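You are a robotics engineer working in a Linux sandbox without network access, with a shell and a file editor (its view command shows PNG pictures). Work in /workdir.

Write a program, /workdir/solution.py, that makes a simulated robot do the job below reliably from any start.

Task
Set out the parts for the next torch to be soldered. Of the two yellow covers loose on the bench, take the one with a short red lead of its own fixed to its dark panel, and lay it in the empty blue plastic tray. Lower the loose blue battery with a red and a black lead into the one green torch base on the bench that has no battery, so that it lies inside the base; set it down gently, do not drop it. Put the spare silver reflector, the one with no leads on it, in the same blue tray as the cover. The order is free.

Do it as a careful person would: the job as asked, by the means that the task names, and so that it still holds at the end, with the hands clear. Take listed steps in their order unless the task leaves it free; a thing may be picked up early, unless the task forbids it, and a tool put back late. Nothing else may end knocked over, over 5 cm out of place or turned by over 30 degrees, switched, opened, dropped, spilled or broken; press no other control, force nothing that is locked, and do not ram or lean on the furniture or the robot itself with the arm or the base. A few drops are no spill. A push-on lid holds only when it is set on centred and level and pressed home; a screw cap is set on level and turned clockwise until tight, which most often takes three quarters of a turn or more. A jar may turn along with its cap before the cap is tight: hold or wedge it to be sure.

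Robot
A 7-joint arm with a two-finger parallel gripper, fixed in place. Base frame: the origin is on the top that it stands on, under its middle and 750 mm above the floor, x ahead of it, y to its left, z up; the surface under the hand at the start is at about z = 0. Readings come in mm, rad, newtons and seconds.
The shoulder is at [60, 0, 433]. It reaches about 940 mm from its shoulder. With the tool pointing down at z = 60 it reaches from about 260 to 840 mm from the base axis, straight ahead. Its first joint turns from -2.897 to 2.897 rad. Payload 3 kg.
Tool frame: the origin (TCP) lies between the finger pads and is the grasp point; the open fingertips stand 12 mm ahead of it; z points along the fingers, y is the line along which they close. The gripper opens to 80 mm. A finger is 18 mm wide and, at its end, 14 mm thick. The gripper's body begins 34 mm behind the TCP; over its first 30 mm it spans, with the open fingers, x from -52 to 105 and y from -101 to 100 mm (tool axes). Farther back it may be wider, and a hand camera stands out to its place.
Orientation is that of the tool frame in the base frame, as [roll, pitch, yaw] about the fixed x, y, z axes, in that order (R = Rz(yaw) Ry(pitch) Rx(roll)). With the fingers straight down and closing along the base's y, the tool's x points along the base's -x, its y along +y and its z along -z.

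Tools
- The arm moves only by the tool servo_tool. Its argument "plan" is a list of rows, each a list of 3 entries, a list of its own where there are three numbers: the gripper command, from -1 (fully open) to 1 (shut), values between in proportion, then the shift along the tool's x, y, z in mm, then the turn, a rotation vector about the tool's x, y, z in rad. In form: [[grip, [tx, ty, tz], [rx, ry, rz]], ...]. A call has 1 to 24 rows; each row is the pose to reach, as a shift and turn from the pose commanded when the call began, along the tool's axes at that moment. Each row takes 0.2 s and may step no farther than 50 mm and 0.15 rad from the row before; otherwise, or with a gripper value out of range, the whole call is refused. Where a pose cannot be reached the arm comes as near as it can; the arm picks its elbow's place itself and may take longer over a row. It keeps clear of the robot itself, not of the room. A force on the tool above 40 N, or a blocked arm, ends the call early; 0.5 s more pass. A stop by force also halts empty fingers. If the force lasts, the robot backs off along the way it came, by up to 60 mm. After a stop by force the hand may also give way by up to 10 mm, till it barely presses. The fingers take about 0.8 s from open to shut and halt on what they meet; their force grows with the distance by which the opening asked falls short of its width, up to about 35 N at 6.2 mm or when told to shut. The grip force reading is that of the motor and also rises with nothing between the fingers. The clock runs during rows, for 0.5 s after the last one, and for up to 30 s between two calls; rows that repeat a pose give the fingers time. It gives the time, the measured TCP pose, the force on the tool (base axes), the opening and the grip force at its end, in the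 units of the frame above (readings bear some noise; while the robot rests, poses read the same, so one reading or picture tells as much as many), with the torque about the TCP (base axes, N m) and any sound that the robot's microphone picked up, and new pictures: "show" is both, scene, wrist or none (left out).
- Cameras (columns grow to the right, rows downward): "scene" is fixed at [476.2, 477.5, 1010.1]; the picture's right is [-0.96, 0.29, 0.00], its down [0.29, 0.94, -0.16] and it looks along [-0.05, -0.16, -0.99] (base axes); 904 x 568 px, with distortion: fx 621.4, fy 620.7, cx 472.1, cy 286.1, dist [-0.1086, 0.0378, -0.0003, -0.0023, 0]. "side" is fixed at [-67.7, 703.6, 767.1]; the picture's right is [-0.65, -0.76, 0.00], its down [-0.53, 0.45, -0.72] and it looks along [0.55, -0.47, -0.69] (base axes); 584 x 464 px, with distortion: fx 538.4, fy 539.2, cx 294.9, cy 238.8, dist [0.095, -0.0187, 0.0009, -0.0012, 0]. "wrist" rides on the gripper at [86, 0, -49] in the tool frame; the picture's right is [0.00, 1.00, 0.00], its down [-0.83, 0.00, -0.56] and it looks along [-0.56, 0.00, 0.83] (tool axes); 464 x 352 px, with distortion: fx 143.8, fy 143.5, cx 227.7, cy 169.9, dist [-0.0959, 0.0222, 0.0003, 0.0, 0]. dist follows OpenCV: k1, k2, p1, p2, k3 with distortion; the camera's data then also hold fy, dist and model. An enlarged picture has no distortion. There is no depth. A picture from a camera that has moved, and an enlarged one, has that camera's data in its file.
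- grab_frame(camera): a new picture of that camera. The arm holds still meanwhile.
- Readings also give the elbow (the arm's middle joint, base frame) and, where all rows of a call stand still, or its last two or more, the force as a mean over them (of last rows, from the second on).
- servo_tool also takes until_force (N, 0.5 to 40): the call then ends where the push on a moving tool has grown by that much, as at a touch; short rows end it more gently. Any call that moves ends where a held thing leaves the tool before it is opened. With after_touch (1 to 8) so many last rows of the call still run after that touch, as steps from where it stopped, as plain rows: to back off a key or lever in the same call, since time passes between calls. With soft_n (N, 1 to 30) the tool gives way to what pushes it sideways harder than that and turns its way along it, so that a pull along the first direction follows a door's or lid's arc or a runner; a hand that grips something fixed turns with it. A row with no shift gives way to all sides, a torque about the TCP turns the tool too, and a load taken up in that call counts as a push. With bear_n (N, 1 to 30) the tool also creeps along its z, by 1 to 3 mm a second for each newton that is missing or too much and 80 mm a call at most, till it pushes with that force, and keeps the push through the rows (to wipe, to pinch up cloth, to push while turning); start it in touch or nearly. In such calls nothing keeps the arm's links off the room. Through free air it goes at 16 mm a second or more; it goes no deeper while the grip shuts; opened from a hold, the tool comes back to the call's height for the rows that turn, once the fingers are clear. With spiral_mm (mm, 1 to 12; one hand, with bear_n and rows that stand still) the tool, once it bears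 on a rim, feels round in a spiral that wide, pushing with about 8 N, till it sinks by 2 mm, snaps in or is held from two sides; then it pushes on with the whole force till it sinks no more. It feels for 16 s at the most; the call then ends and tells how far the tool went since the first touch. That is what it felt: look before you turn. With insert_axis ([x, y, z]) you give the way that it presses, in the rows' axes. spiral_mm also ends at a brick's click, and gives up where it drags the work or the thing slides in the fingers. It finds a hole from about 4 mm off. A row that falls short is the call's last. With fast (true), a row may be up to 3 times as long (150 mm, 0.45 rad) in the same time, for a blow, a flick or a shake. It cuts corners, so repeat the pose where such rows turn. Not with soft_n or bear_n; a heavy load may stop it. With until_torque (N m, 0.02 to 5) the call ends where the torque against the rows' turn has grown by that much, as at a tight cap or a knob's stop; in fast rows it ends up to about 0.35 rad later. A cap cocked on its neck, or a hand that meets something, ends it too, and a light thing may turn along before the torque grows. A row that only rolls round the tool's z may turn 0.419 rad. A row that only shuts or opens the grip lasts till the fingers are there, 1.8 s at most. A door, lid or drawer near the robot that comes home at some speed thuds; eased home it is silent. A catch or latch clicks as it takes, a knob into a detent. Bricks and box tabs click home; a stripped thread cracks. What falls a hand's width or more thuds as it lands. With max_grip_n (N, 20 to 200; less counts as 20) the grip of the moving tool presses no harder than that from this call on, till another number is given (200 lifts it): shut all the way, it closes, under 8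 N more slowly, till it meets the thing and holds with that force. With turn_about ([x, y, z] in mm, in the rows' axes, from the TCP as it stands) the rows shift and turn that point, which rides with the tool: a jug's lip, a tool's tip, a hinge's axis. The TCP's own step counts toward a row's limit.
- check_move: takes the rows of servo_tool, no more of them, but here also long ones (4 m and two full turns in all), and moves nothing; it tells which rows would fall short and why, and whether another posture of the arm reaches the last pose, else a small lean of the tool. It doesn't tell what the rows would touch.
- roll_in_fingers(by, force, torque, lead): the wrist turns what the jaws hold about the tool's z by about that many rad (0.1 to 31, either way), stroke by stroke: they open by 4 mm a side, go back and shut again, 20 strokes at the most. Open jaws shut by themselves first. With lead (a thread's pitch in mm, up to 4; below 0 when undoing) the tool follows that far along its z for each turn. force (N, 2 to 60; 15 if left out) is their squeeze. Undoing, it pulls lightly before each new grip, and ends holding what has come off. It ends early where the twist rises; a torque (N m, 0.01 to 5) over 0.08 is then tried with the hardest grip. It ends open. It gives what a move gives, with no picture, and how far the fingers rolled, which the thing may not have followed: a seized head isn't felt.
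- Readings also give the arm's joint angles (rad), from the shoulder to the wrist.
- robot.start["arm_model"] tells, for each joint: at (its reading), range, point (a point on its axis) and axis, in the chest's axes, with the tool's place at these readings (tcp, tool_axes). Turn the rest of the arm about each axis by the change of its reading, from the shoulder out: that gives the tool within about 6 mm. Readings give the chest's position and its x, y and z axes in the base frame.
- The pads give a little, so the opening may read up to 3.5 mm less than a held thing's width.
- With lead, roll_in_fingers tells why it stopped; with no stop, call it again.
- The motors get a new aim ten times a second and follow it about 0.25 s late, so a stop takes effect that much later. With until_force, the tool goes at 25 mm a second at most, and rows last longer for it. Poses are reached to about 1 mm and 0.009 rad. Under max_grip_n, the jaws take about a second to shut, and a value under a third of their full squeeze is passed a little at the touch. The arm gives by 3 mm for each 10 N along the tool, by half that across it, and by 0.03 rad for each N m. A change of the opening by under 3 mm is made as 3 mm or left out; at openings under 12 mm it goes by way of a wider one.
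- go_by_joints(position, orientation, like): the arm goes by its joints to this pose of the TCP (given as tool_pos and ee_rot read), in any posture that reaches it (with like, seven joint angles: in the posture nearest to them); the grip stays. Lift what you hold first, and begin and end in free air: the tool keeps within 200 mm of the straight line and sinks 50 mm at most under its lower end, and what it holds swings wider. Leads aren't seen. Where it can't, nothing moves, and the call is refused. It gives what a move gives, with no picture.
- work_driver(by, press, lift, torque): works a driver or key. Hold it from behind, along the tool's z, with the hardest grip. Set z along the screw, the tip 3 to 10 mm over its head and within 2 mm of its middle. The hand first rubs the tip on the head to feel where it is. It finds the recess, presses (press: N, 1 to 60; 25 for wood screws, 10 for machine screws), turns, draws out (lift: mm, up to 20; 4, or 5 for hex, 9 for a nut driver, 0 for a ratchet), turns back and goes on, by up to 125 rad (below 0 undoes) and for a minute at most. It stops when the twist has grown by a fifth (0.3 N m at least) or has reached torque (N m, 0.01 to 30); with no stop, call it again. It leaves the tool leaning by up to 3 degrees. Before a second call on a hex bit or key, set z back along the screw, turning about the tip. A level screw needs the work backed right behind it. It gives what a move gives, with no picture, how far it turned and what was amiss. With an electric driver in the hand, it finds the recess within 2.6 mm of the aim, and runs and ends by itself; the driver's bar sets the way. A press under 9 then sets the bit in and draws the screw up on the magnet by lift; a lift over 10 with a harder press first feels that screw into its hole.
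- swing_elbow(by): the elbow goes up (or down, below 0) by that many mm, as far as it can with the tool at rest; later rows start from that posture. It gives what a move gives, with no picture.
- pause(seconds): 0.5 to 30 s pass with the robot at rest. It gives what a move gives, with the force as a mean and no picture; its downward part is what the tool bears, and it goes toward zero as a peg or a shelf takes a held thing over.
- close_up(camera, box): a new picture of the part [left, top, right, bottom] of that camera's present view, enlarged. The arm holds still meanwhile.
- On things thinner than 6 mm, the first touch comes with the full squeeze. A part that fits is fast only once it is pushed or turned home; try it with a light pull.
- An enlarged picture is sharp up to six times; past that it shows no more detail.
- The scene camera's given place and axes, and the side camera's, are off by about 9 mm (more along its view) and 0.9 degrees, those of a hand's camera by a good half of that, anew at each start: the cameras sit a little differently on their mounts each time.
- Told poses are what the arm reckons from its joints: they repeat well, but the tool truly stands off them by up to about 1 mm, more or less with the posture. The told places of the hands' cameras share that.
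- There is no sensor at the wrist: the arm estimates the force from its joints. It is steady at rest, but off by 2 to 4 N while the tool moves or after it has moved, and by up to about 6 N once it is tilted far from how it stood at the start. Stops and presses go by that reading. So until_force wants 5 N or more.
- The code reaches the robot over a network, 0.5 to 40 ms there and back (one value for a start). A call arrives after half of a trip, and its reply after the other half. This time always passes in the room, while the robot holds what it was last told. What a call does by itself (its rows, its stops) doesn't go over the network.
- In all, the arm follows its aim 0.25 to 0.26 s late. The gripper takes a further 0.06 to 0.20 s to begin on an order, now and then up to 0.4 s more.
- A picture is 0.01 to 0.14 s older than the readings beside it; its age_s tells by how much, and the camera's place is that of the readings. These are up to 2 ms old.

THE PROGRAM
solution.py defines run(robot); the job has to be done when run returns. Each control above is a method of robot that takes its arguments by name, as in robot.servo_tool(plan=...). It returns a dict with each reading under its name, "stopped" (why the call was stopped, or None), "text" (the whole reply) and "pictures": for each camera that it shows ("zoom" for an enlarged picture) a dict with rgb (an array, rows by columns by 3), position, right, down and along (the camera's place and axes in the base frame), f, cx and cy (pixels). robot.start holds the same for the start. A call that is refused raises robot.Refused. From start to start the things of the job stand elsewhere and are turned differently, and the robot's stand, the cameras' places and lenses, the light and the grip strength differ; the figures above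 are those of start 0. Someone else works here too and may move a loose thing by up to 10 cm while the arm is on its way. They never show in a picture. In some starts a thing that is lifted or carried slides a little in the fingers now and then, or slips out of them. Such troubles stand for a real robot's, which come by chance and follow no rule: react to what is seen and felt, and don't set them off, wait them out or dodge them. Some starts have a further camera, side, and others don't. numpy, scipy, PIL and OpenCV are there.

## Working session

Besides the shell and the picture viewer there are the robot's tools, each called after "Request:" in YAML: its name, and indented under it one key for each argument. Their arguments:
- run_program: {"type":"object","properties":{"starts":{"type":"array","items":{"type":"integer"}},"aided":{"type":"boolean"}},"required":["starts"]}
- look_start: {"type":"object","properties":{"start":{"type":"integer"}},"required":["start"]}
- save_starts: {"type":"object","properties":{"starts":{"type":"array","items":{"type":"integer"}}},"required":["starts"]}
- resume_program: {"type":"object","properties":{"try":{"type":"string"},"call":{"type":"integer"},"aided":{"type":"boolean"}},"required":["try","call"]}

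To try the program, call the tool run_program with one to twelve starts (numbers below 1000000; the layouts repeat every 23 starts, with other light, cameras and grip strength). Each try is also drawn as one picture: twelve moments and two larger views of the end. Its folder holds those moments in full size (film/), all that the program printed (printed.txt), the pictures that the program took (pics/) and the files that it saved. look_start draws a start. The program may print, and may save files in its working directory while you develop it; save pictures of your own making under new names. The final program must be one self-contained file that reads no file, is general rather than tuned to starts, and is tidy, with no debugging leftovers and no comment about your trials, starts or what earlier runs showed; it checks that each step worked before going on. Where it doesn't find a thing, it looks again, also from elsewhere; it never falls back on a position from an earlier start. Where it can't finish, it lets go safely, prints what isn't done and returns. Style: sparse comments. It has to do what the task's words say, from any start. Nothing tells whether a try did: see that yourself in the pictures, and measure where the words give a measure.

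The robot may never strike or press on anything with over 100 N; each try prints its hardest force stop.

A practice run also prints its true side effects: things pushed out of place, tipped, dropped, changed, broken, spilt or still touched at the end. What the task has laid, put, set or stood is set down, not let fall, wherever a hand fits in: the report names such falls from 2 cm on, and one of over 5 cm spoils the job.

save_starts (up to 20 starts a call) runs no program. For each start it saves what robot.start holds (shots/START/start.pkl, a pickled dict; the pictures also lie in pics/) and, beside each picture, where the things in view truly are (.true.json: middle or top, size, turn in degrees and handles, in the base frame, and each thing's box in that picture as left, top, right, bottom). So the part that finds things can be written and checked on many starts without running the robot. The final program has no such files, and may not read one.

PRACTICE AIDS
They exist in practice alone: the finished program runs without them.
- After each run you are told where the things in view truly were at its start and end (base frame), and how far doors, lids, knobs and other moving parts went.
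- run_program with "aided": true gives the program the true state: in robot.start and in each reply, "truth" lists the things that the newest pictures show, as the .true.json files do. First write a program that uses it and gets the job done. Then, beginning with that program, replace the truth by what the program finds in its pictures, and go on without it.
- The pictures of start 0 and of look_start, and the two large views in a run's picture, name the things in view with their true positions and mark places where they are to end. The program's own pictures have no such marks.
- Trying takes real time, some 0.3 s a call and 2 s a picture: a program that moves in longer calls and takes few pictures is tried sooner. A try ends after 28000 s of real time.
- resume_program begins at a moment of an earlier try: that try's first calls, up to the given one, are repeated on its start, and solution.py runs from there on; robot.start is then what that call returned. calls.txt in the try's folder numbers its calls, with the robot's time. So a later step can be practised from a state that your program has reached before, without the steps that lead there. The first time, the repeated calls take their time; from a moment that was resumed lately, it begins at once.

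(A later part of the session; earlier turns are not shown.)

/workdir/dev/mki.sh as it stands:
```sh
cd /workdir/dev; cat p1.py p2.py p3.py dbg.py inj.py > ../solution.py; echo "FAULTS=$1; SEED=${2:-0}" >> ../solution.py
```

```bash
cd /workdir; for r in runs/028_*; do grep -E 'INJECT|check_hold|!!|1 12 ->|passed its' $r/log.txt | sed -E 's/lower <.*> 1 12/lower12/; s/check_hold -> None//' | cut -c1-110; echo; done
```

```text
 19  19.1  INJECT slide expect [2.7, -0.0, 1.5] [-0.0, 3.4, -0.0]
 24  25.6   slide [4.9, -0.1, -1.2] [-1.8, 3.2, 0.3] w 38.30 z 61.50
 27  29.1   slide [4.4, 0.3, -0.9] [-3.5, 2.9, 0.4] w 38.50 z 65.80
 47  49.6  INJECT slide expect [-5.4, -0.0, 2.8] [-0.0, -8.6, -0.0]
 52  56.0   slide [-3.2, -0.7, 1.3] [0.0, -8.3, -0.0] w 44.70 z 67.70
 55  59.0   slide [-4.7, -0.5, 1.9] [-0.6, -9.1, -0.0] w 44.70 z 68.70
 79  87.3  INJECT slide expect [3.3, -0.0, 0.6] [-0.0, -8.0, -0.0]
 84  93.5   slide [2.1, -0.2, 3.0] [0.0, -4.4, -0.1] w 16.90 z 56.10
 88  97.5   slide [2.0, -0.4, 3.3] [-0.0, -6.1, 0.0] w 16.90 z 57.00
107 118.8  INJECT slide expect [-3.1, -0.0, 0.9] [-0.0, -7.7, -0.0]
112 125.0   slide [-4.4, -0.5, -0.8] [-0.2, 0.0, -0.1] w 63.80 z 65.40
114 127.0   slide [-5.7, -0.3, -0.1] [-0.4, -0.0, -0.4] w 63.80 z 68.20
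119 134.7   lower12 -> 10.15 [-0.6, -0.8, 3.1] 63.80 [0.7, 0.7, -0.1, 2.3, 0.2, 0.1, -0.6]
134 152.5   lower12 -> 6.50 [0.6, 0.9, 2.6] 0.00 [0.7, 0.7, -0.1, 2.2, 0.2, 0.2, -0.7]
149 162.7 !! All three parts are in place.

 14  18.1  INJECT slide expect [2.3, -0.0, 0.4] [-0.0, -2.7, -0.0]
 19  24.0   slide [1.4, 0.6, 4.4] [-1.8, -3.9, 0.2] w 38.20 z 60.10
 24  31.2   slide [1.4, 0.5, 4.4] [-2.8, -3.9, 0.3] w 38.20 z 63.00
 45  53.9  INJECT slide expect [-4.7, -0.0, 3.0] [-0.0, -7.1, -0.0]
 50  60.5   slide [-4.8, -0.3, 3.3] [0.3, -6.7, 0.0] w 43.60 z 67.80
 53  62.9   slide [-4.8, 0.3, 3.8] [0.4, -6.9, 0.0] w 43.60 z 72.00
 78  91.5  INJECT slide expect [4.8, -0.0, 0.6] [-0.0, 4.5, -0.0]
 83  97.6   slide [7.0, 0.4, -0.5] [0.2, 4.6, -0.4] w 16.80 z 55.10
 87 103.0   slide [7.5, -0.0, -1.6] [0.2, 6.7, -0.3] w 16.80 z 56.60
106 125.1  INJECT slide expect [-3.7, -0.0, 0.2] [-0.0, -6.5, -0.0]
111 131.6   slide [-5.5, -0.1, 0.0] [0.1, 0.0, -0.3] w 63.70 z 64.00
113 133.6   slide [-8.2, 0.1, 1.3] [0.0, 0.0, -0.2] w 63.70 z 70.40
118 142.1   lower12 -> 4.58 [-4.1, -0.7, 10.6] 63.70 [0.4, 1.0, 0.1, 1.7, -0.2, 0.5, 0.6]
133 160.9   lower12 -> 6.00 [-0.9, 0.0, 1.5] 0.00 [0.4, 1.0, 0.1, 1.7, -0.2, 0.5, 0.6]
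148 171.5 !! All three parts are in place.

 13  17.0  INJECT slide expect [-4.2, -0.0, 3.3] [-0.0, -4.3, -0.0]
 18  22.9   slide [-6.9, 0.4, 6.3] [-3.3, -4.9, 0.1] w 38.20 z 63.30
 22  29.2   slide [-7.8, 1.3, 7.4] [-4.8, -5.3, -0.3] w 38.20 z 65.70
 42  52.5  INJECT slide expect [3.1, -0.0, 2.3] [-0.0, 5.8, -0.0]
 47  59.1   slide [1.5, -0.3, 3.3] [-0.3, 5.2, -0.0] w 44.60 z 66.90
 50  62.1   slide [2.4, -0.4, 3.3] [-0.5, 5.6, 0.0] w 44.60 z 71.80
 76  93.0  INJECT slide expect [4.7, -0.0, 2.3] [-0.0, -0.9, -0.0]
 81  99.1   slide [4.8, -0.2, 2.0] [0.2, 3.0, -0.3] w 16.80 z 56.40
 86 106.8   slide [4.7, -0.4, 1.7] [0.2, 2.4, -0.3] w 16.80 z 58.60
104 128.1  INJECT slide expect [2.1, -0.0, 1.6] [-0.0, 5.3, -0.0]
109 134.0   slide [4.9, -0.0, 1.8] [-0.6, 0.0, -0.4] w 63.80 z 66.60
111 136.0   slide [4.5, -0.1, 1.8] [0.5, 0.0, 1.1] w 63.80 z 71.10
115 142.5   lower12 -> 5.66 [-0.5, -3.6, 9.0] 63.80 [-1.0, 0.9, 0.0, 1.8, 0.0, 0.5, -1.2]
131 162.8   lower12 -> 5.70 [-0.8, -2.3, 1.5] 0.00 [-1.0, 0.9, 0.0, 1.8, -0.0, 0.4, -1.2]
146 173.4 !! All three parts are in place.
```

```bash
cd /workdir
sh dev/mki.sh "('slip',)" 1
```

```text
(no output)
```

Request:
run_program:
  starts: [71,72,74,78]
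  aided: true

```text
start 71: the program ran to its end; ended at 613 s after 579 calls; force stops 0; side effects: spare reflector was let fall 4 cm into its place; picture: runs/029_start71/film.png
truly, at the start (base frame, mm): cover with a red lead middle [704.0, 537.0, 10.0], turned -5.0 degrees; finished goods tray middle [267.0, 449.0, 15.0], turned -169.0 degrees; wired battery middle [781.0, 480.0, 9.0], turned 19.0 degrees; empty torch base middle [598.0, 376.0, 11.0], turned 94.0 degrees; spare reflector middle [516.0, 380.0, 14.0], turned -149.0 degrees; conveyor switch middle [56.0, 572.0, 69.0], turned to -24.0 degrees (shut -24.0, open 24.0); grey station feeder switch middle [-206.0, 460.0, 150.0], turned to 24.0 degrees (shut -24.0, open 24.0); grey soldering station plug middle [-70.0, 483.0, 14.0], turned 0.0 degrees; grey station solder reel middle [-210.0, 541.0, 127.0], turned 0.0 degrees; grey soldering station cord middle [-120.0, 493.0, 8.0]; grey soldering station middle [-190.0, 462.0, 81.0], turned 90.0 degrees; grey station switch middle [-224.0, 387.0, 119.0], turned to -24.0 degrees (shut -24.0, open 24.0); grey station temperature dial middle [-190.0, 364.0, 48.0], turned to 162.0 degrees (shut 0.0, open 270.0); reflector middle [337.0, 578.0, 17.0], turned to -0.1 degrees (shut 0.0, open 360.0); reflector middle [127.0, 798.0, 8.0], turned to 0.4 degrees (shut 0.0, open 360.0); green torch base middle [-1.0, 810.0, 9.0], turned 0.0 degrees
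truly, at the end (base frame, mm): cover with a red lead middle [379.0, 495.0, 18.0], turned -54.0 degrees; finished goods tray middle [261.0, 446.0, 15.0], turned -169.0 degrees; wired battery middle [607.0, 341.0, 15.0], turned 94.0 degrees; empty torch base middle [601.0, 374.0, 11.0], turned 94.0 degrees; spare reflector middle [456.0, 415.0, 15.0], turned -138.0 degrees; black lead middle [581.0, 390.0, 37.0], turned to 2.2 degrees (shut 0.0, open 360.0); black lead middle [584.0, 379.0, 29.0], turned to -4.1 degrees (shut 0.0, open 360.0); red lead middle [592.0, 386.0, 31.0], turned to 44.7 degrees (shut 0.0, open 360.0); red lead middle [592.0, 377.0, 28.0], turned to 15.6 degrees (shut 0.0, open 360.0); torch button middle [579.0, 386.0, 17.0], slid to -0.0 (shut 0.0, open 2.0); black lead middle [591.0, 373.0, 20.0], turned to -46.7 degrees (shut 0.0, open 360.0); red lead middle [597.0, 373.0, 18.0], turned to -53.0 degrees (shut 0.0, open 360.0); battery clip middle [596.0, 338.0, 14.0], slid to 0.9 (shut 0.0, open 2.0); black lead middle [651.0, 350.0, 9.0], turned to -0.0 degrees (shut 0.0, open 360.0); led strip middle [666.0, 386.0, 1.0], turned -50.0 degrees; black lead middle [682.0, 322.0, 19.0], turned to -0.0 degrees (shut 0.0, open 360.0)
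truly, parts that move: conveyor switch turns from -24 (shut) to 24 (open) degrees: -24 at the start, -24 to -24 on the way, -24 at the end; grey station feeder switch turns from -24 (shut) to 24 (open) degrees: 24 at the start, 24 to 24 on the way, 24 at the end; grey station switch turns from -24 (shut) to 24 (open) degrees: -24 at the start, -24 to -24 on the way, -24 at the end; grey station temperature dial turns from 0 (shut) to 270 (open) degrees: 162 at the start, 162 to 162 on the way, 162 at the end; reflector turns from 0 (shut) to 360 (open) degrees: -0.1 at the start, -0.1 to -0.1 on the way, -0.1 at the end; reflector turns from 0 (shut) to 360 (open) degrees: 0.4 at the start, 0.4 to 0.4 on the way, 0.4 at the end; reflector turns from 0 (shut) to 360 (open) degrees: -0 at the start, -0 to -0 on the way, -0 at the end; reflector turns from 0 (shut) to 360 (open) degrees: 0 at the start, 0 to 0 on the way, 0 at the end
[29] a move was stopped: INJECTED slip
[29] the cover slipped out
[58] the fingers met something at the cover
[88] the fingers met something at the cover
[103] the fingers met something at the cover
[118] the fingers met something at the cover
[133] the fingers met something at the cover
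[148] the fingers met something at the cover
[163] the fingers met something at the cover
[178] the fingers met something at the cover
[193] the fingers met something at the cover
[208] the fingers met something at the cover
[223] the fingers met something at the cover
[238] the fingers met something at the cover
[253] the fingers met something at the cover
[274] a move was stopped: INJECTED slip
[274] the reflector slipped out
[286] the reflector has been moved
[298] the reflector has been moved
[310] the reflector has been moved
[322] the reflector has been moved
[334] the reflector has been moved
[346] the reflector has been moved
[358] the reflector has been moved
[370] the reflector has been moved
[382] the reflector has been moved
[394] the reflector has been moved
[406] the reflector has been moved
[418] the reflector has been moved
[430] the reflector has been moved
[455] a move was stopped: INJECTED slip
[455] the battery slipped out
[469] the fingers met something at the battery
[484] the fingers met something at the battery
[498] the fingers met something at the battery
[512] the fingers met something at the battery
[531] a move was stopped: INJECTED slip
[531] the battery slipped out
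[579] Not done: cover, reflector

start 72: the program ran to its end; ended at 234 s after 217 calls; force stops 0; side effects: none; picture: runs/029_start72/film.png
truly, at the start (base frame, mm): cover with a red lead middle [654.0, 487.0, 10.0], turned -5.0 degrees; finished goods tray middle [188.0, 314.0, 15.0], turned -103.0 degrees; wired battery middle [731.0, 430.0, 9.0], turned 19.0 degrees; empty torch base middle [520.0, 294.0, 11.0], turned 124.0 degrees; spare reflector middle [393.0, 320.0, 14.0], turned -160.0 degrees; conveyor switch middle [6.0, 522.0, 69.0], turned to -24.0 degrees (shut -24.0, open 24.0); grey soldering station plug middle [-120.0, 433.0, 14.0], turned 0.0 degrees; reflector middle [287.0, 528.0, 17.0], turned to -0.1 degrees (shut 0.0, open 360.0); reflector middle [255.0, 631.0, 15.0], turned to 0.0 degrees (shut 0.0, open 360.0); grey station solder reel middle [-260.0, 491.0, 127.0], turned 0.0 degrees; reflector lead middle [313.0, 525.0, 19.0], turned to 0.0 degrees (shut 0.0, open 360.0); reflector lead middle [277.0, 641.0, 17.0], turned to 0.0 degrees (shut 0.0, open 360.0); reflector middle [77.0, 748.0, 8.0], turned to 0.4 degrees (shut 0.0, open 360.0); reflector lead middle [332.0, 511.0, 23.0], turned to 0.0 degrees (shut 0.0, open 360.0); reflector lead middle [300.0, 638.0, 21.0], turned to 0.0 degrees (shut 0.0, open 360.0); reflector middle [323.0, 480.0, 17.0], turned to -0.0 degrees (shut 0.0, open 360.0)
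truly, at the end (base frame, mm): cover with a red lead middle [194.0, 324.0, 12.0], turned -22.0 degrees; finished goods tray middle [188.0, 314.0, 15.0], turned -103.0 degrees; wired battery middle [543.0, 270.0, 14.0], turned 126.0 degrees; empty torch base middle [521.0, 294.0, 11.0], turned 126.0 degrees; spare reflector middle [278.0, 342.0, 24.0], turned -103.0 degrees; reflector middle [324.0, 479.0, 17.0], turned to -1.9 degrees (shut 0.0, open 360.0); reflector lead middle [349.0, 475.0, 19.0], turned to 3.5 degrees (shut 0.0, open 360.0); reflector lead middle [332.0, 511.0, 23.0], turned to 0.0 degrees (shut 0.0, open 360.0); reflector lead middle [356.0, 510.0, 23.0], turned to 0.0 degrees (shut 0.0, open 360.0); reflector lead middle [313.0, 525.0, 19.0], turned to 0.0 degrees (shut 0.0, open 360.0); reflector middle [287.0, 528.0, 17.0], turned to -0.1 degrees (shut 0.0, open 360.0); reflector lead middle [378.0, 521.0, 22.0], turned to -0.1 degrees (shut 0.0, open 360.0); green torch base middle [457.0, 491.0, 11.0], turned -157.0 degrees; green torch base middle [413.0, 540.0, 11.0], turned -160.0 degrees; reflector lead middle [380.0, 590.0, 19.0], turned to 0.0 degrees (shut 0.0, open 360.0); reflector middle [349.0, 607.0, 15.0], turned to -0.0 degrees (shut 0.0, open 360.0)
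truly, parts that move: conveyor switch turns from -24 (shut) to 24 (open) degrees: -24 at the start, -24 to -24 on the way, -24 at the end; reflector turns from 0 (shut) to 360 (open) degrees: -0.1 at the start, -0.1 to -0.1 on the way, -0.1 at the end; reflector turns from 0 (shut) to 360 (open) degrees: 0 at the start, 0 to 0 on the way, 0 at the end; reflector lead turns from 0 (shut) to 360 (open) degrees: 0 at the start, 0 to 0 on the way, 0 at the end; reflector lead turns from 0 (shut) to 360 (open) degrees: 0 at the start, 0 to 0 on the way, 0 at the end; reflector turns from 0 (shut) to 360 (open) degrees: 0.4 at the start, 0.4 to 0.4 on the way, 0.4 at the end; reflector lead turns from 0 (shut) to 360 (open) degrees: 0 at the start, 0 to 0 on the way, 0 at the end; reflector lead turns from 0 (shut) to 360 (open) degrees: 0 at the start, 0 to 0 on the way, 0 at the end
[28] a move was stopped: INJECTED slip
[28] the cover slipped out
[80] a move was stopped: INJECTED slip
[80] the reflector slipped out
[108] a move was stopped: INJECTED slip
[108] the battery slipped out
[163] a move was stopped: INJECTED slip
[163] the battery slipped out
[217] All three parts are in place.

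start 74: the program ran to its end; ended at 234 s after 206 calls; force stops 0; side effects: solder end was pushed out of place; solder end was pushed out of place; picture: runs/029_start74/film.png
truly, at the start (base frame, mm): cover with a red lead middle [754.0, 437.0, 10.0], turned -5.0 degrees; finished goods tray middle [315.0, 223.0, 15.0], turned 66.0 degrees; wired battery middle [831.0, 380.0, 9.0], turned 19.0 degrees; empty torch base middle [645.0, 254.0, 11.0], turned -89.0 degrees; spare reflector middle [528.0, 276.0, 14.0], turned -117.0 degrees; conveyor switch middle [106.0, 472.0, 69.0], turned to -24.0 degrees (shut -24.0, open 24.0); reflector middle [387.0, 478.0, 17.0], turned to -0.1 degrees (shut 0.0, open 360.0); reflector middle [423.0, 430.0, 17.0], turned to -0.0 degrees (shut 0.0, open 360.0); reflector middle [355.0, 581.0, 15.0], turned to 0.0 degrees (shut 0.0, open 360.0); reflector middle [449.0, 557.0, 15.0], turned to -0.0 degrees (shut 0.0, open 360.0); grey soldering station plug middle [-20.0, 383.0, 14.0], turned 0.0 degrees; green torch base middle [513.0, 490.0, 11.0], turned -160.0 degrees; torch button middle [491.0, 633.0, 47.0], slid to -0.0 (shut 0.0, open 2.0); reflector middle [177.0, 698.0, 8.0], turned to 0.4 degrees (shut 0.0, open 360.0)
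truly, at the end (base frame, mm): cover with a red lead middle [321.0, 247.0, 12.0], turned -12.0 degrees; finished goods tray middle [315.0, 223.0, 15.0], turned 66.0 degrees; wired battery middle [640.0, 293.0, 14.0], turned -90.0 degrees; empty torch base middle [644.0, 255.0, 11.0], turned -90.0 degrees; spare reflector middle [318.0, 181.0, 17.0], turned 153.0 degrees; red lead middle [338.0, 235.0, 16.0], turned to -3.7 degrees (shut 0.0, open 360.0); red lead middle [326.0, 240.0, 14.0], turned to -1.0 degrees (shut 0.0, open 360.0); red lead middle [314.0, 247.0, 12.0], turned to 0.3 degrees (shut 0.0, open 360.0); reflector middle [423.0, 430.0, 17.0], turned to -0.0 degrees (shut 0.0, open 360.0); reflector middle [387.0, 478.0, 17.0], turned to -0.1 degrees (shut 0.0, open 360.0); green torch base middle [557.0, 441.0, 11.0], turned -156.0 degrees; green torch base middle [513.0, 490.0, 11.0], turned -160.0 degrees; led strip middle [633.0, 420.0, 1.0], turned -65.0 degrees; led strip middle [714.0, 285.0, 1.0], turned -49.0 degrees; led strip middle [658.0, 419.0, 2.0], turned -135.0 degrees; reflector lead middle [480.0, 540.0, 19.0], turned to 0.0 degrees (shut 0.0, open 360.0)
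truly, parts that move: conveyor switch turns from -24 (shut) to 24 (open) degrees: -24 at the start, -24 to -24 on the way, -24 at the end; reflector turns from 0 (shut) to 360 (open) degrees: -0.1 at the start, -0.1 to -0.1 on the way, -0.1 at the end; reflector turns from 0 (shut) to 360 (open) degrees: -0 at the start, -0 to -0 on the way, -0 at the end; reflector turns from 0 (shut) to 360 (open) degrees: 0 at the start, 0 to 0 on the way, 0 at the end; reflector turns from 0 (shut) to 360 (open) degrees: -0 at the start, -0 to -0 on the way, -0 at the end; torch button slides from 0 (shut) to 2 (open) mm: -0 at the start, -0 to -0 on the way, -0 at the end; reflector turns from 0 (shut) to 360 (open) degrees: 0.4 at the start, 0.4 to 0.4 on the way, 0.4 at the end; reflector lead turns from 0 (shut) to 360 (open) degrees: 0 at the start, 0 to 0 on the way, 0 at the end
[24] a move was stopped: INJECTED slip
[24] the cover slipped out
[74] a move was stopped: INJECTED slip
[74] the reflector slipped out
[129] a move was stopped: INJECTED slip
[129] the battery slipped out
[176] a move was stopped: INJECTED slip
[176] the battery slipped out
[206] All three parts are in place.

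start 78: the program ran to its end; ended at 172 s after 151 calls; force stops 0; side effects: spare reflector was let fall 4 cm into its place; picture: runs/029_start78/film.png
truly, at the start (base frame, mm): cover with a red lead middle [487.0, -704.0, 10.0], turned -95.0 degrees; finished goods tray middle [232.0, -231.0, 15.0], turned 8.0 degrees; wired battery middle [430.0, -781.0, 9.0], turned -71.0 degrees; empty torch base middle [369.0, -490.0, 11.0], turned 98.0 degrees; spare reflector middle [198.0, -578.0, 14.0], turned -32.0 degrees; reflector middle [480.0, -373.0, 17.0], turned to -0.0 degrees (shut 0.0, open 360.0); reflector middle [528.0, -337.0, 17.0], turned to -0.1 degrees (shut 0.0, open 360.0); reflector lead middle [476.0, -398.0, 20.0], turned to 0.0 degrees (shut 0.0, open 360.0); reflector lead middle [468.0, -442.0, 26.0], turned to -0.0 degrees (shut 0.0, open 360.0); conveyor switch middle [522.0, -56.0, 69.0], turned to -24.0 degrees (shut -24.0, open 24.0); reflector middle [631.0, -305.0, 15.0], turned to 0.0 degrees (shut 0.0, open 360.0); reflector lead middle [641.0, -327.0, 17.0], turned to 0.0 degrees (shut 0.0, open 360.0); reflector middle [607.0, -399.0, 15.0], turned to -0.0 degrees (shut 0.0, open 360.0); reflector lead middle [590.0, -430.0, 19.0], turned to 0.0 degrees (shut 0.0, open 360.0); reflector lug middle [639.0, -382.0, 23.0], slid to -0.0 (shut 0.0, open 2.0); reflector lead middle [656.0, -359.0, 21.0], turned to -0.0 degrees (shut 0.0, open 360.0)
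truly, at the end (base frame, mm): cover with a red lead middle [251.0, -226.0, 12.0], turned 100.0 degrees; finished goods tray middle [232.0, -231.0, 15.0], turned 8.0 degrees; wired battery middle [377.0, -524.0, 14.0], turned 97.0 degrees; empty torch base middle [370.0, -489.0, 11.0], turned 97.0 degrees; spare reflector middle [205.0, -276.0, 17.0], turned 36.0 degrees; red lead middle [253.0, -232.0, 12.0], turned to -0.6 degrees (shut 0.0, open 360.0); reflector middle [480.0, -373.0, 17.0], turned to -0.0 degrees (shut 0.0, open 360.0); reflector lead middle [476.0, -398.0, 20.0], turned to 0.0 degrees (shut 0.0, open 360.0); reflector lead middle [468.0, -442.0, 26.0], turned to -0.0 degrees (shut 0.0, open 360.0); reflector middle [528.0, -337.0, 17.0], turned to -0.1 degrees (shut 0.0, open 360.0); green torch base middle [491.0, -507.0, 11.0], turned 114.0 degrees; green torch base middle [540.0, -463.0, 11.0], turned 110.0 degrees; black lead middle [300.0, -651.0, 9.0], turned to -0.0 degrees (shut 0.0, open 360.0); led strip middle [470.0, -583.0, 1.0], turned -155.0 degrees; reflector lead middle [590.0, -430.0, 19.0], turned to 0.0 degrees (shut 0.0, open 360.0); conveyor switch middle [522.0, -56.0, 69.0], turned to -24.0 degrees (shut -24.0, open 24.0)
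truly, parts that move: reflector turns from 0 (shut) to 360 (open) degrees: -0 at the start, -0 to -0 on the way, -0 at the end; reflector turns from 0 (shut) to 360 (open) degrees: -0.1 at the start, -0.1 to -0.1 on the way, -0.1 at the end; reflector lead turns from 0 (shut) to 360 (open) degrees: 0 at the start, 0 to 0 on the way, 0 at the end; reflector lead turns from 0 (shut) to 360 (open) degrees: -0 at the start, -0 to -0 on the way, -0 at the end; conveyor switch turns from -24 (shut) to 24 (open) degrees: -24 at the start, -24 to -24 on the way, -24 at the end; reflector turns from 0 (shut) to 360 (open) degrees: 0 at the start, 0 to 0 on the way, 0 at the end; reflector lead turns from 0 (shut) to 360 (open) degrees: 0 at the start, 0 to 0 on the way, 0 at the end; reflector turns from 0 (shut) to 360 (open) degrees: -0 at the start, -0 to -0 on the way, -0 at the end
[22] a move was stopped: INJECTED slip
[22] the cover slipped out
[72] a move was stopped: INJECTED slip
[72] the reflector slipped out
[102] a move was stopped: INJECTED slip
[102] the battery slipped out
[122] a move was stopped: INJECTED slip
[122] the battery slipped out
[151] All three parts are in place.
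```

```bash
cd /workdir; ls; ls dev; wc -l dev/p1.py dev/p2.py dev/p3.py
```

```text
dev
pics
runs
shots
solution.py
start0
a.png
b.png
ba.pkl
cal.py
core0.py
d1.py
dbg.py
exp2.py
exp3.py
exp4.py
exp5.py
exp6.py
fix1.npy
fix3.npy
fix7.npy
inj.py
lg.sh
m.png
mk.sh
mki.sh
mont.py
off.py
p1.py
p2.py
p3.py
sub.py
summ.py
t1.py
t10.py
t11.py
t12.py
t13.py
t14.py
t15.py
t16.py
t17.py
t2.py
t3.py
t4.py
t5.py
t6.py
t7.py
t8.py
t9.py
u1.py
u2.py
u3.py
u4.py
u5.py
u6.py
v1.py
v2.py
  436 dev/p1.py
  268 dev/p2.py
  477 dev/p3.py
 1181 total
```

```bash
cd /workdir; cat dev/p3.py
```

```text
# ---------------------------------------------------------------- grasps and places

# tool: the tool's pose in the part's frame; widths: what the fingers may read once shut.
Grasp = namedtuple('Grasp', 'tool opening widths cost')

HOVER, TRAVEL_Z, LOOK_HEIGHT = 40., 140., 235.
# Held nearly level, so that the finger at the base's tail stays above its wall.
SEAT = Pose.at(BAY, 0, deg(2))
RESTING = {'cover': [5, 5, 1, .01, .01, .1], 'base': [5, 5, 1, .01, .01, .1], 'tray': [5, 5, 1, 0, 0, .1],
           'battery': [5, 5, .7, 0, .01, .1], 'reflector': [1, 5, 5, 0, .02, .02]}
FALLEN = {'cover': [5, 5, 8, .15, .12, .1], 'battery': [5, 5, 8, 0, .15, .1], 'reflector': [5, 5, 5, 0, .2, .2]}
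IN_HAND = {'cover': [6, 2, 6, .05, .15, .04], 'battery': [5, 5, 5, 0, .15, .05], 'reflector': [5, 5, 5, 0, .2, .2]}


def cover_grasps(cover):
    """Across its body or, where only one side is free, by that side's wall."""
    for x, flip, tilt in product(range(10, -70, -15), (0, np.pi), deg([0, 8, 15, 25, 35])):
        cost = abs(x) / 100 + 2 * tilt
        for lean in deg([0, -4, 4, -8, 8]):
            yield Grasp(tool_pose([x, 0, rim_height(x) + 2], flip, tilt, lean), 54, (35, 41), cost + 3 * abs(lean))
        for y in (-19, 19):
            yield Grasp(tool_pose([x, y, rim_height(x) + 4], flip, tilt), 13, (-1, 8), 3 * cost + 14)


def reflector_grasps(reflector):
    """Across the rim, on its level diameter if it lies tipped."""
    upright = abs(reflector.pitch) > deg(65)
    headings = deg(range(0, 360, 15)) if upright else reflector.yaw + np.array([0, np.pi])
    p = np.r_[reflector.p[:2], max(reflector.p[2] - 1.5, 12.8)]
    for heading, tilt in product(headings, deg([0, 15, 30])):
        cost = 4 * tilt + .3 * abs(wrap(heading - bearing(p) - deg(225)))
        yield Grasp(reflector.inv @ tool_pose(p, heading, tilt), 64, (40, 46.5), cost)


def side_grasps(battery):
    for x, flip, tilt in product((0, -13, 13, -26, 26, -29, 29), (0, np.pi), deg([0, 10, 20, 28, 35, 41])):
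        tips = 12 * np.cos(tilt) + 7 * np.sin(tilt)
        yield Grasp(tool_pose([x, 0, tips - 5.3], flip, tilt), 32, (13, 19), 4 + abs(x) / 30 + 2 * tilt)


def end_grasps(base):
    """By the top of the end faces, which leaves room to push the battery into its clip."""
    for heading in deg([-90, 90]):
        tool = tool_pose([0, 0, 15.5], heading)
        yield Grasp(tool, 80, (60, 66.5), strain(base @ SEAT @ tool))


def resting(name, pose):
    """How the part would rest on level ground, lying as it does now."""
    lie = min(LIES[name], key=lambda lie: abs(lie.pitch - pose.pitch))
    return Pose.at(lie.z * UP, 0, lie.pitch)


def settled(name, pose):
    """A measured pose, set exactly on the bench if the part rests there."""
    rest = resting(name, pose)
    up = pose.R @ rest.R[2]
    if abs(pose.p[2] - rest.p[2]) > 3.5 or up[2] < np.cos(deg(6)):
        return pose
    return Pose(np.r_[pose.p[:2], rest.p[2]], Rotation.from_rotvec(np.cross(up, UP)).as_matrix() @ pose.R)


def footprint(name):
    """The ground that a part needs; the battery also needs room for its leads and for fingers at its ends."""
    if name == 'cover':
        x = np.linspace(-83, 82, 18)
        return np.vstack([np.c_[x, side * np.interp(x, SHELL_X, SHELL_Y), 2 + 0 * x] for side in (-1, 0, 1)])
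    if name == 'battery':
        return block(np.linspace(-56, 72, 17), [-16, -8, 0, 8, 16], [2])
    return np.vstack([circle(RIM_R, 16), circle(RIM_R / 2, 8)]) + 2 * UP


def tray_places(name):
    """Places in the tray's frame that leave room for the other part."""
    if name == 'cover':
        return [Pose.at([0, y, TRAY_FLOOR], yaw) for y in (-17, 17) for yaw in (0, np.pi)]
    return [Pose.at([x, y, TRAY_FLOOR], yaw) for x in range(-60, 61, 20) for y in (-36, -30, 0, 30, 36)
            for yaw in deg(range(0, 360, 15))]


def bench_places(near):
    places = [from_polar([bearing(near) + a, r, 0, 0, 0, 0]).p
              for a, r in product(deg(np.arange(-24, 25, 2.5)), range(400, 730, 24))]
    return [Pose.at(p, bearing(p) + yaw) for p in places for yaw in deg(range(0, 360, 30))]


def solids_of(name, pose):
    if name == 'reflector':
        return [pose(np.vstack([drum(1.4, RIM_R), drum(1, 12) - [26, 0, 0]]))]
    return [pose(solid) for solid in SHAPES[name].solids]


def surroundings(name, pose, margin):
    return np.vstack(solids_of(name, pose))[::3, None] + circle(margin, 6)


# ---------------------------------------------------------------- the job

class Job:
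    def __init__(self, robot):
        self.arm = Arm(robot)
        self.cameras = Cameras(robot, self.arm)
        self.bench = Bench()
        self.where, self.seen_in = {}, {}
        self.fresh, self.handled = set(), set()
        self.holding = self.grasp = self.held = None
        self.overview = None
        self.seated, self.presses = False, 0
        self.steps_left = {'cover': 14, 'reflector': 14, 'battery': 22}
        self.troubles = (Setback, robot.Refused, ValueError, cv2.error)
        camera = View(robot.start['pictures']['scene']).camera
        self.middle = camera.p - camera.R[:, 2] * camera.p[2] / camera.R[2, 2]

    # ---- finding

    def guesses(self, name, view, centre, reach):
        lies = LIES[name] if name in self.handled else LIES[name][:1]
        step = 2. if SHAPES[name].radius < 50 else 3.
        ranked = [(score * (.3 + .7 * ramp(on_bench(view, name, pose), .1, .6))
                   * (.7 + .3 * self.is_right(name, view, pose)), pose)
                  for score, pose in spot(view, name, centre, reach, step, lies)
                  if apart_xy(pose.p, SHOULDER) < 930 and abs(wrap(bearing(pose.p) - bearing(self.middle))) < deg(50)]
        return [pose for score, pose in sorted(ranked, key=lambda r: -r[0])[:3] if score > .2]

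    def is_right(self, name, view, pose):
        """Tells a part from its look-alikes, unless it lies where only it can be."""
        if name in ('base', 'battery'):
            known = 'battery' in self.handled and shell_gap(*self.where['base'].inv(pose.p)[:2]) < 6
        else:
            known = name in self.handled and box_gap(*self.where['tray'].inv(pose.p)[:2], *TRAY_HALF) < 0
        return 1. if known else IS_RIGHT[name](view, pose)

    def examine(self, name, guess):
        """The part's pose from a close-up, or None if something else is there."""
        view = self.view(guess.p + circle(SHAPES[name].radius + 28))
        lies = LIES[name] if name in self.handled else LIES[name][:1]
        starts = [pose for lie in lies for _, pose in spot(view, name, guess.p, 25, 1.5, [lie], most=1)]
        sigmas = [RESTING[name], FALLEN[name]] if name in self.handled else [RESTING[name]]
        fits = [(share - .1 * k, pose) for start in starts for k, sigma in enumerate(sigmas)
                for pose, share in [fit([(view, SHAPES[name])], start, sigma)]]
        if not fits:
            return None
        share, pose = max(fits, key=lambda f: f[0])
        if share < .5 or on_bench(view, name, pose) < .12 or self.is_right(name, view, pose) < .6:
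            return None
        self.seen_in[name] = view
        return settled(name, leads_first(view, pose) if name == 'battery' else pose)

    def view(self, points=None):
        view = self.cameras.wrist(points)
        return view.behind(solids_of(self.holding, self.arm.pose @ self.held)) if self.holding else view

    def look_over(self, p):
        """Brings the hand's camera above p and maps what it sees."""
        arm, mount = self.arm, self.cameras.mount
        aside = 150 if self.holding == 'cover' else 0
        if aside or apart_xy(arm.pose(mount.p), p) > 35 or abs(arm.pose(mount.p)[2] - LOOK_HEIGHT) > 10:
            options = []
            for heading, inward in product(deg(range(135, 361, 15)), (-90, -60, -30, 0, 30, 60, 100, 150, 220)):
                tool = tool_pose([0, 0, 0], bearing(p) + heading, deg(15))
                camera = np.r_[p[:2], LOOK_HEIGHT] - inward * unit(bearing(p)) + aside * tool.R[:, 1]
                tool = tool + (camera - tool(mount.p))
                options.append((strain(tool) + abs(inward) / 30 + .3 * abs(heading - polar(arm.pose)[3]), tool))
            arm.travel(min(options, key=lambda o: o[0])[1], TRAVEL_Z)
            arm.raise_elbow()
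        if not self.holding:
            if arm.width < 76:
                arm.set_opening(80)
            if self.cameras.confidence < .85:
                self.cameras.calibrate()
        view = self.view()
        self.bench.note(view, 330, self.where.get('tray'))
        return view

    def search(self, name, p):
        for guess in self.guesses(name, self.look_over(p), p, 160):
            pose = self.examine(name, guess)
            if pose is not None:
                return pose
        return None

    def survey(self):
        """Pictures of the whole bench, with the arm swung out of the way if its hand is empty."""
        if self.holding:
            yield self.cameras.fixed('scene')
        else:
            self.arm.stand_by(bearing(self.middle) - deg(65), 380)
            self.overview = self.cameras.fixed('scene')
            self.bench.note(self.overview, 900)
            yield self.overview
        if 'side' in self.cameras.first:
            yield self.cameras.fixed('side')

    def likely_places(self, name):
        """The last known place, then what the fixed cameras suggest, then the bench at large."""
        if name in self.where:
            yield self.where[name].p
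        elif self.overview is not None:
            yield from (pose.p for pose in self.guesses(name, self.overview, self.middle, 650))
        for view in self.survey():
            yield from (pose.p for pose in self.guesses(name, view, self.middle, 650))
        for turn, radius in product(deg([-20, 0, 20]), (380, 590, 800)):
            yield from_polar([bearing(self.middle) + turn, radius, 0, 0, 0, 0]).p

    def find(self, name):
        if name in self.fresh:
            return self.where[name]
        for p in self.likely_places(name):
            pose = self.search(name, p)
            if pose is not None and apart_xy(pose.p, p) > 45:
                pose = self.search(name, pose.p)
            if pose is not None:
                self.where[name] = pose
                self.fresh.add(name)
                if name == 'tray':
                    self.bench.note(self.seen_in[name], 330, pose)
                return pose
        raise Missing(f'the {name} was not found')

    def confirm(self, name):
        """Checks from close by that the part is still where it was seen, and refines its pose."""
        pose, shape = self.where[name], SHAPES[name]
        view = self.view(surroundings(name, pose, 12).reshape(-1, 3))
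        sigma = FALLEN[name] if name in self.handled else RESTING[name]
        alone, share = fit([(view, shape)], pose, RESTING[name])
        if share < .42 or pose.apart(alone)[0] > (12 if name in self.handled else 5):
            self.fresh.discard(name)
            return False
        both, _ = fit([(view, shape), (self.seen_in[name], shape)], alone, sigma, (5, 2.5, 1.5))
        self.where[name] = settled(name, both)
        return True

    # ---- handling

    def effort(self, tool, opening):
        cost = strain(tool)
        if np.isfinite(cost):
            cost += self.bench.crowding(tool(fingertips(opening))) + self.bench.crowding(tool(HAND))
        return cost

    def wall_in_way(self, name, tool, grasp):
        """How much of the fingers' way, as they close, lies in the wall of another known thing."""
        across = np.linspace(np.mean(grasp.widths) / 2, grasp.opening / 2 + 14, 7)
        points = tool(block([-9, 0, 9], np.r_[-across, across], [12, 0]))
        hits = np.zeros(len(points), bool)
        for other in {'tray', 'base', 'cover'} & set(self.where) - {name}:
            x, y, z = self.where[other].inv(points).T
            gap, top = (box_gap(x, y, *TRAY_HALF), TRAY_TOP) if other == 'tray' else (shell_gap(x, y), rim_height(x))
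            hits |= between(gap, -4.5, 1.5) & (z < top + 1)
        return min(hits.sum() / 4, 1)

    def choose(self, options):
        """Of (cost, tool pose, choice), the cheapest choice that the arm can reach."""
        for cost, tool, choice in sorted(options, key=lambda o: o[0])[:8]:
            if np.isfinite(cost) and self.arm.can_reach(tool):
                return choice
        raise Setback('no pose within reach')

    def pick(self, name, grasps):
        arm, pose = self.arm, self.where[name]
        self.bench.clear(self.seen_in[name], solids_of(name, pose))
        grasp = self.choose([(g.cost + self.effort(tool, g.opening) + 25 * self.wall_in_way(name, tool, g), tool, g)
                             for g in grasps for tool in [pose @ g.tool]])
        arm.set_opening(grasp.opening)
        arm.travel(pose @ grasp.tool + HOVER * UP, TRAVEL_Z)
        if not self.confirm(name):
            raise Setback(f'the {name} has been moved')
        tool = self.where[name] @ grasp.tool
        self.fresh.clear()
        arm.go(tool + (HOVER - 8) * UP)
        if arm.lower(tool, 4, 6) > 4:
            raise Setback(f'the fingers met something at the {name}')
        self.handled.add(name)
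        arm.set_opening(0)
        if not between(arm.width, *grasp.widths):
            arm.set_opening(grasp.opening)
            raise Setback(f'the fingers did not close on the {name} properly')
        self.holding, self.grasp, self.held = name, grasp, grasp.tool.inv
        arm.rise(HOVER)
        self.check_hold()

    def check_grip(self):
        if self.arm.width < self.grasp.widths[0] - 4:
            name, self.holding = self.holding, None
            self.where[name] = self.arm.pose @ self.held
            raise Setback(f'the {name} slipped out')

    def check_hold(self):
        """Measures how the part lies in the fingers now."""
        self.check_grip()
        name, tool = self.holding, self.arm.pose
        view = self.cameras.wrist(surroundings(name, tool @ self.held, 15).reshape(-1, 3))
        best = (0., None)
        for x, z in ((0, 0), (0, 10), (12, 0), (-12, 0), (12, 10), (-12, 10)):
            pose, share = fit([(view, SHAPES[name])], tool @ (self.held + [x, 0, z]), IN_HAND[name])
            best = max(best, (share, pose), key=lambda b: b[0])
            if share > .7:
                break
        if best[0] > .45:
            self.held = tool.inv @ best[1]

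    def carry(self, goal):
        """Takes the part to just above its goal, no higher than it needs to clear the bench."""
        tool = goal @ self.held.inv
        points = np.vstack(solids_of(self.holding, self.held) + [fingertips(self.arm.width), HAND])
        flat = [pose + (-pose.p[2]) * UP for pose in route(self.arm.pose, tool, 20, .1)]
        height = max(self.bench.excess(pose(points)).max() for pose in flat) + 8
        self.arm.travel(tool + HOVER * UP, min(max(height, tool.p[2] + HOVER), TRAVEL_Z))
        self.check_hold()

    def set_down(self, goal, force=5, beyond=6):
        """Lowers the part till it bears, and lets go."""
        arm, name = self.arm, self.holding
        tool = goal @ self.held.inv
        arm.go(tool + (HOVER - 6) * UP)
        if arm.lower(tool + 10 * UP, 4, 6) > 6:
            arm.rise(25)
            raise Setback(f'the {name} met something on its way down')
        self.check_grip()
        arm.lower(tool + (-beyond) * UP, 1, force)
        self.check_grip()
        self.release()

    def release(self):
        arm = self.arm
        self.where[self.holding] = arm.pose @ self.held
        opening = min(arm.width + (5 if arm.width > 55 else 13), 80)
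        dip = TRAY_FLOOR - arm.pose(fingertips(opening))[:, 2].min()
        if dip > 0:
            arm.rise(dip + 1)  # a fingertip on the tray's floor would drag it along
        arm.set_opening(opening)
        self.holding = None
        self.fresh.clear()
        arm.rise(HOVER + 10)

    def best_place(self, places, extra=lambda goal: 0.):
        name = self.holding
        rest, needs = resting(name, self.where[name]), footprint(name)
        ground = sorted(((2 * self.bench.crowding(place(needs)) + extra(place @ rest), place @ rest) for place in places),
                        key=lambda g: g[0])
        options = []
        for cost, goal in ground[:900]:
            tool = goal @ self.held.inv
            options.append((cost + self.effort(tool, self.arm.width + 13) + .2 * abs(polar(tool)[3] - deg(225)), tool, goal))
        return self.choose(options)

    def put(self, target, place, **options):
        """Sets the held part down on the target, which is found again if it has been moved."""
        for _ in range(4):
            goal = place(self.where[target])
            self.carry(goal)
            relative = self.where[target].inv @ goal
            if self.confirm(target):
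                return self.set_down(self.where[target] @ relative, **options)
            self.find(target)
        raise Setback(f'the {target} does not stay in place')

    def put_aside(self):
        """Sets the held part down on free mat, where it can be grasped from above."""
        name, here = self.holding, self.arm.pose.p
        near = self.where['base'].p if name == 'battery' else here
        ends = list(end_grasps(self.where['base'])) if name == 'battery' else []

        def extra(goal):
            next_grasp = min((g.cost + strain(goal @ g.tool) for g in ends), default=0.)
            # Leads too thin to see stick out of the things nearby.
            tight = ramp(room[self.bench.cells(level(goal, 0)(footprint(name))[:, :2])].min(), 70, 0)
            return next_grasp + 6 * tight ** 2 + (apart_xy(goal.p, near) + apart_xy(goal.p, here)) / 900

        self.bench.note(self.view(), 250)
        for _ in range(3):
            room = self.bench.room()
            goal = self.best_place(bench_places(near), extra)
            self.carry(goal)
            self.bench.note(self.view(), 200)
            if self.bench.crowding(level(goal, 0)(footprint(name))) < 2:
                break
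        self.set_down(goal)

    def press_home(self, battery):
        """Presses the battery into its clip with shut fingertips; True if it gives way down to its seat."""
        arm, seat = self.arm, self.where['base'] @ SEAT
        tip = np.r_[battery.p[:2], seat.p[2] + CELL_R + 12]
        tools = [tool_pose(tip, seat.yaw + heading) for heading in deg([-90, 90])]
        tool = self.choose([(strain(tool), tool, tool) for tool in tools])
        arm.set_opening(0)
        arm.travel(tool + HOVER * UP, TRAVEL_Z)
        if not self.confirm('base'):
            raise Setback('the base has been moved')
        self.fresh.clear()
        arm.lower(tool + 14 * UP, 4, 6)
        arm.lower(tool + (-5) * UP, 1, 12)
        short = arm.pose.p[2] - tool.p[2]
        arm.rise(HOVER)
        return short < 4

    # ---- steps: each returns True only on seeing that nothing is left to do

    def into_tray(self, name):
        tray, pose = self.find('tray'), self.find(name)
        x, y, z = tray.inv(np.vstack(solids_of(name, pose))).T
        if name == 'cover':
            propped = abs(pose.pitch) > deg(7)
        else:
            propped = 'cover' in self.where and shell_gap(*self.where['cover'].inv(pose.p)[:2]) < 0
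        if box_gap(x, y, *TRAY_HALF).max() < 3 and z.min() < TRAY_FLOOR + 10 and not propped:
            return True
        self.pick(name, cover_grasps(pose) if name == 'cover' else reflector_grasps(pose))
        self.put('tray', lambda tray: self.best_place([tray @ place for place in tray_places(name)]))
        return False

    def into_base(self, name):
        base, battery = self.find('base'), self.find(name)
        offset = (base @ SEAT).inv @ battery
        if abs(offset.p[0]) < 5 and abs(offset.p[1]) < 5 and abs(offset.R[1, 0]) < .12:
            if self.seated:
                return True
            if self.presses < 2:
                self.presses += 1
                self.seated = self.press_home(battery)
                return False
        self.seated, self.presses = False, 0
        self.pick(name, [*end_grasps(base), *side_grasps(battery)])
        if self.arm.width > 55:
            self.put('base', lambda base: base @ SEAT, force=12, beyond=4)
        else:
            self.put_aside()
        return False

    def recover(self):
        """Leaves the hand empty and clear of the bench."""
        arm = self.arm
        self.fresh.clear()
        for attempt in range(4):
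            try:
                if self.holding:
                    self.check_grip()
                    if attempt < 2:
                        self.put_aside()
                    else:
                        arm.lower(arm.pose + (10 - arm.pose.p[2]) * UP, 2, 5)
                        self.release()
                if arm.pose.p[2] < 80:
                    arm.rise(HOVER)
                if arm.stuck or abs(arm.state['joint angles'][4]) > 1.7:
                    arm.stand_by(bearing(arm.pose.p))
                return
            except self.troubles as trouble:
                print(trouble)

    def work_at(self, name):
        """Returns whether the part is in place, and whether it already was."""
        step = self.into_base if name == 'battery' else self.into_tray
        first = True
        while self.steps_left[name] > 0:
            try:
                if step(name):
                    return True, first
            except self.troubles as trouble:
                print(trouble)
                self.steps_left[name] -= 4 * isinstance(trouble, Missing)
                self.recover()
            self.steps_left[name] -= 1
            first = False
        return False, True


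def run(robot):
    job = Job(robot)
    while True:
        results = {name: job.work_at(name) for name in job.steps_left}
        if all(unchanged for _, unchanged in results.values()):
            break
    missing = [name for name, (done, _) in results.items() if not done]
    print('Not done: ' + ', '.join(missing) if missing else 'All three parts are in place.')
```

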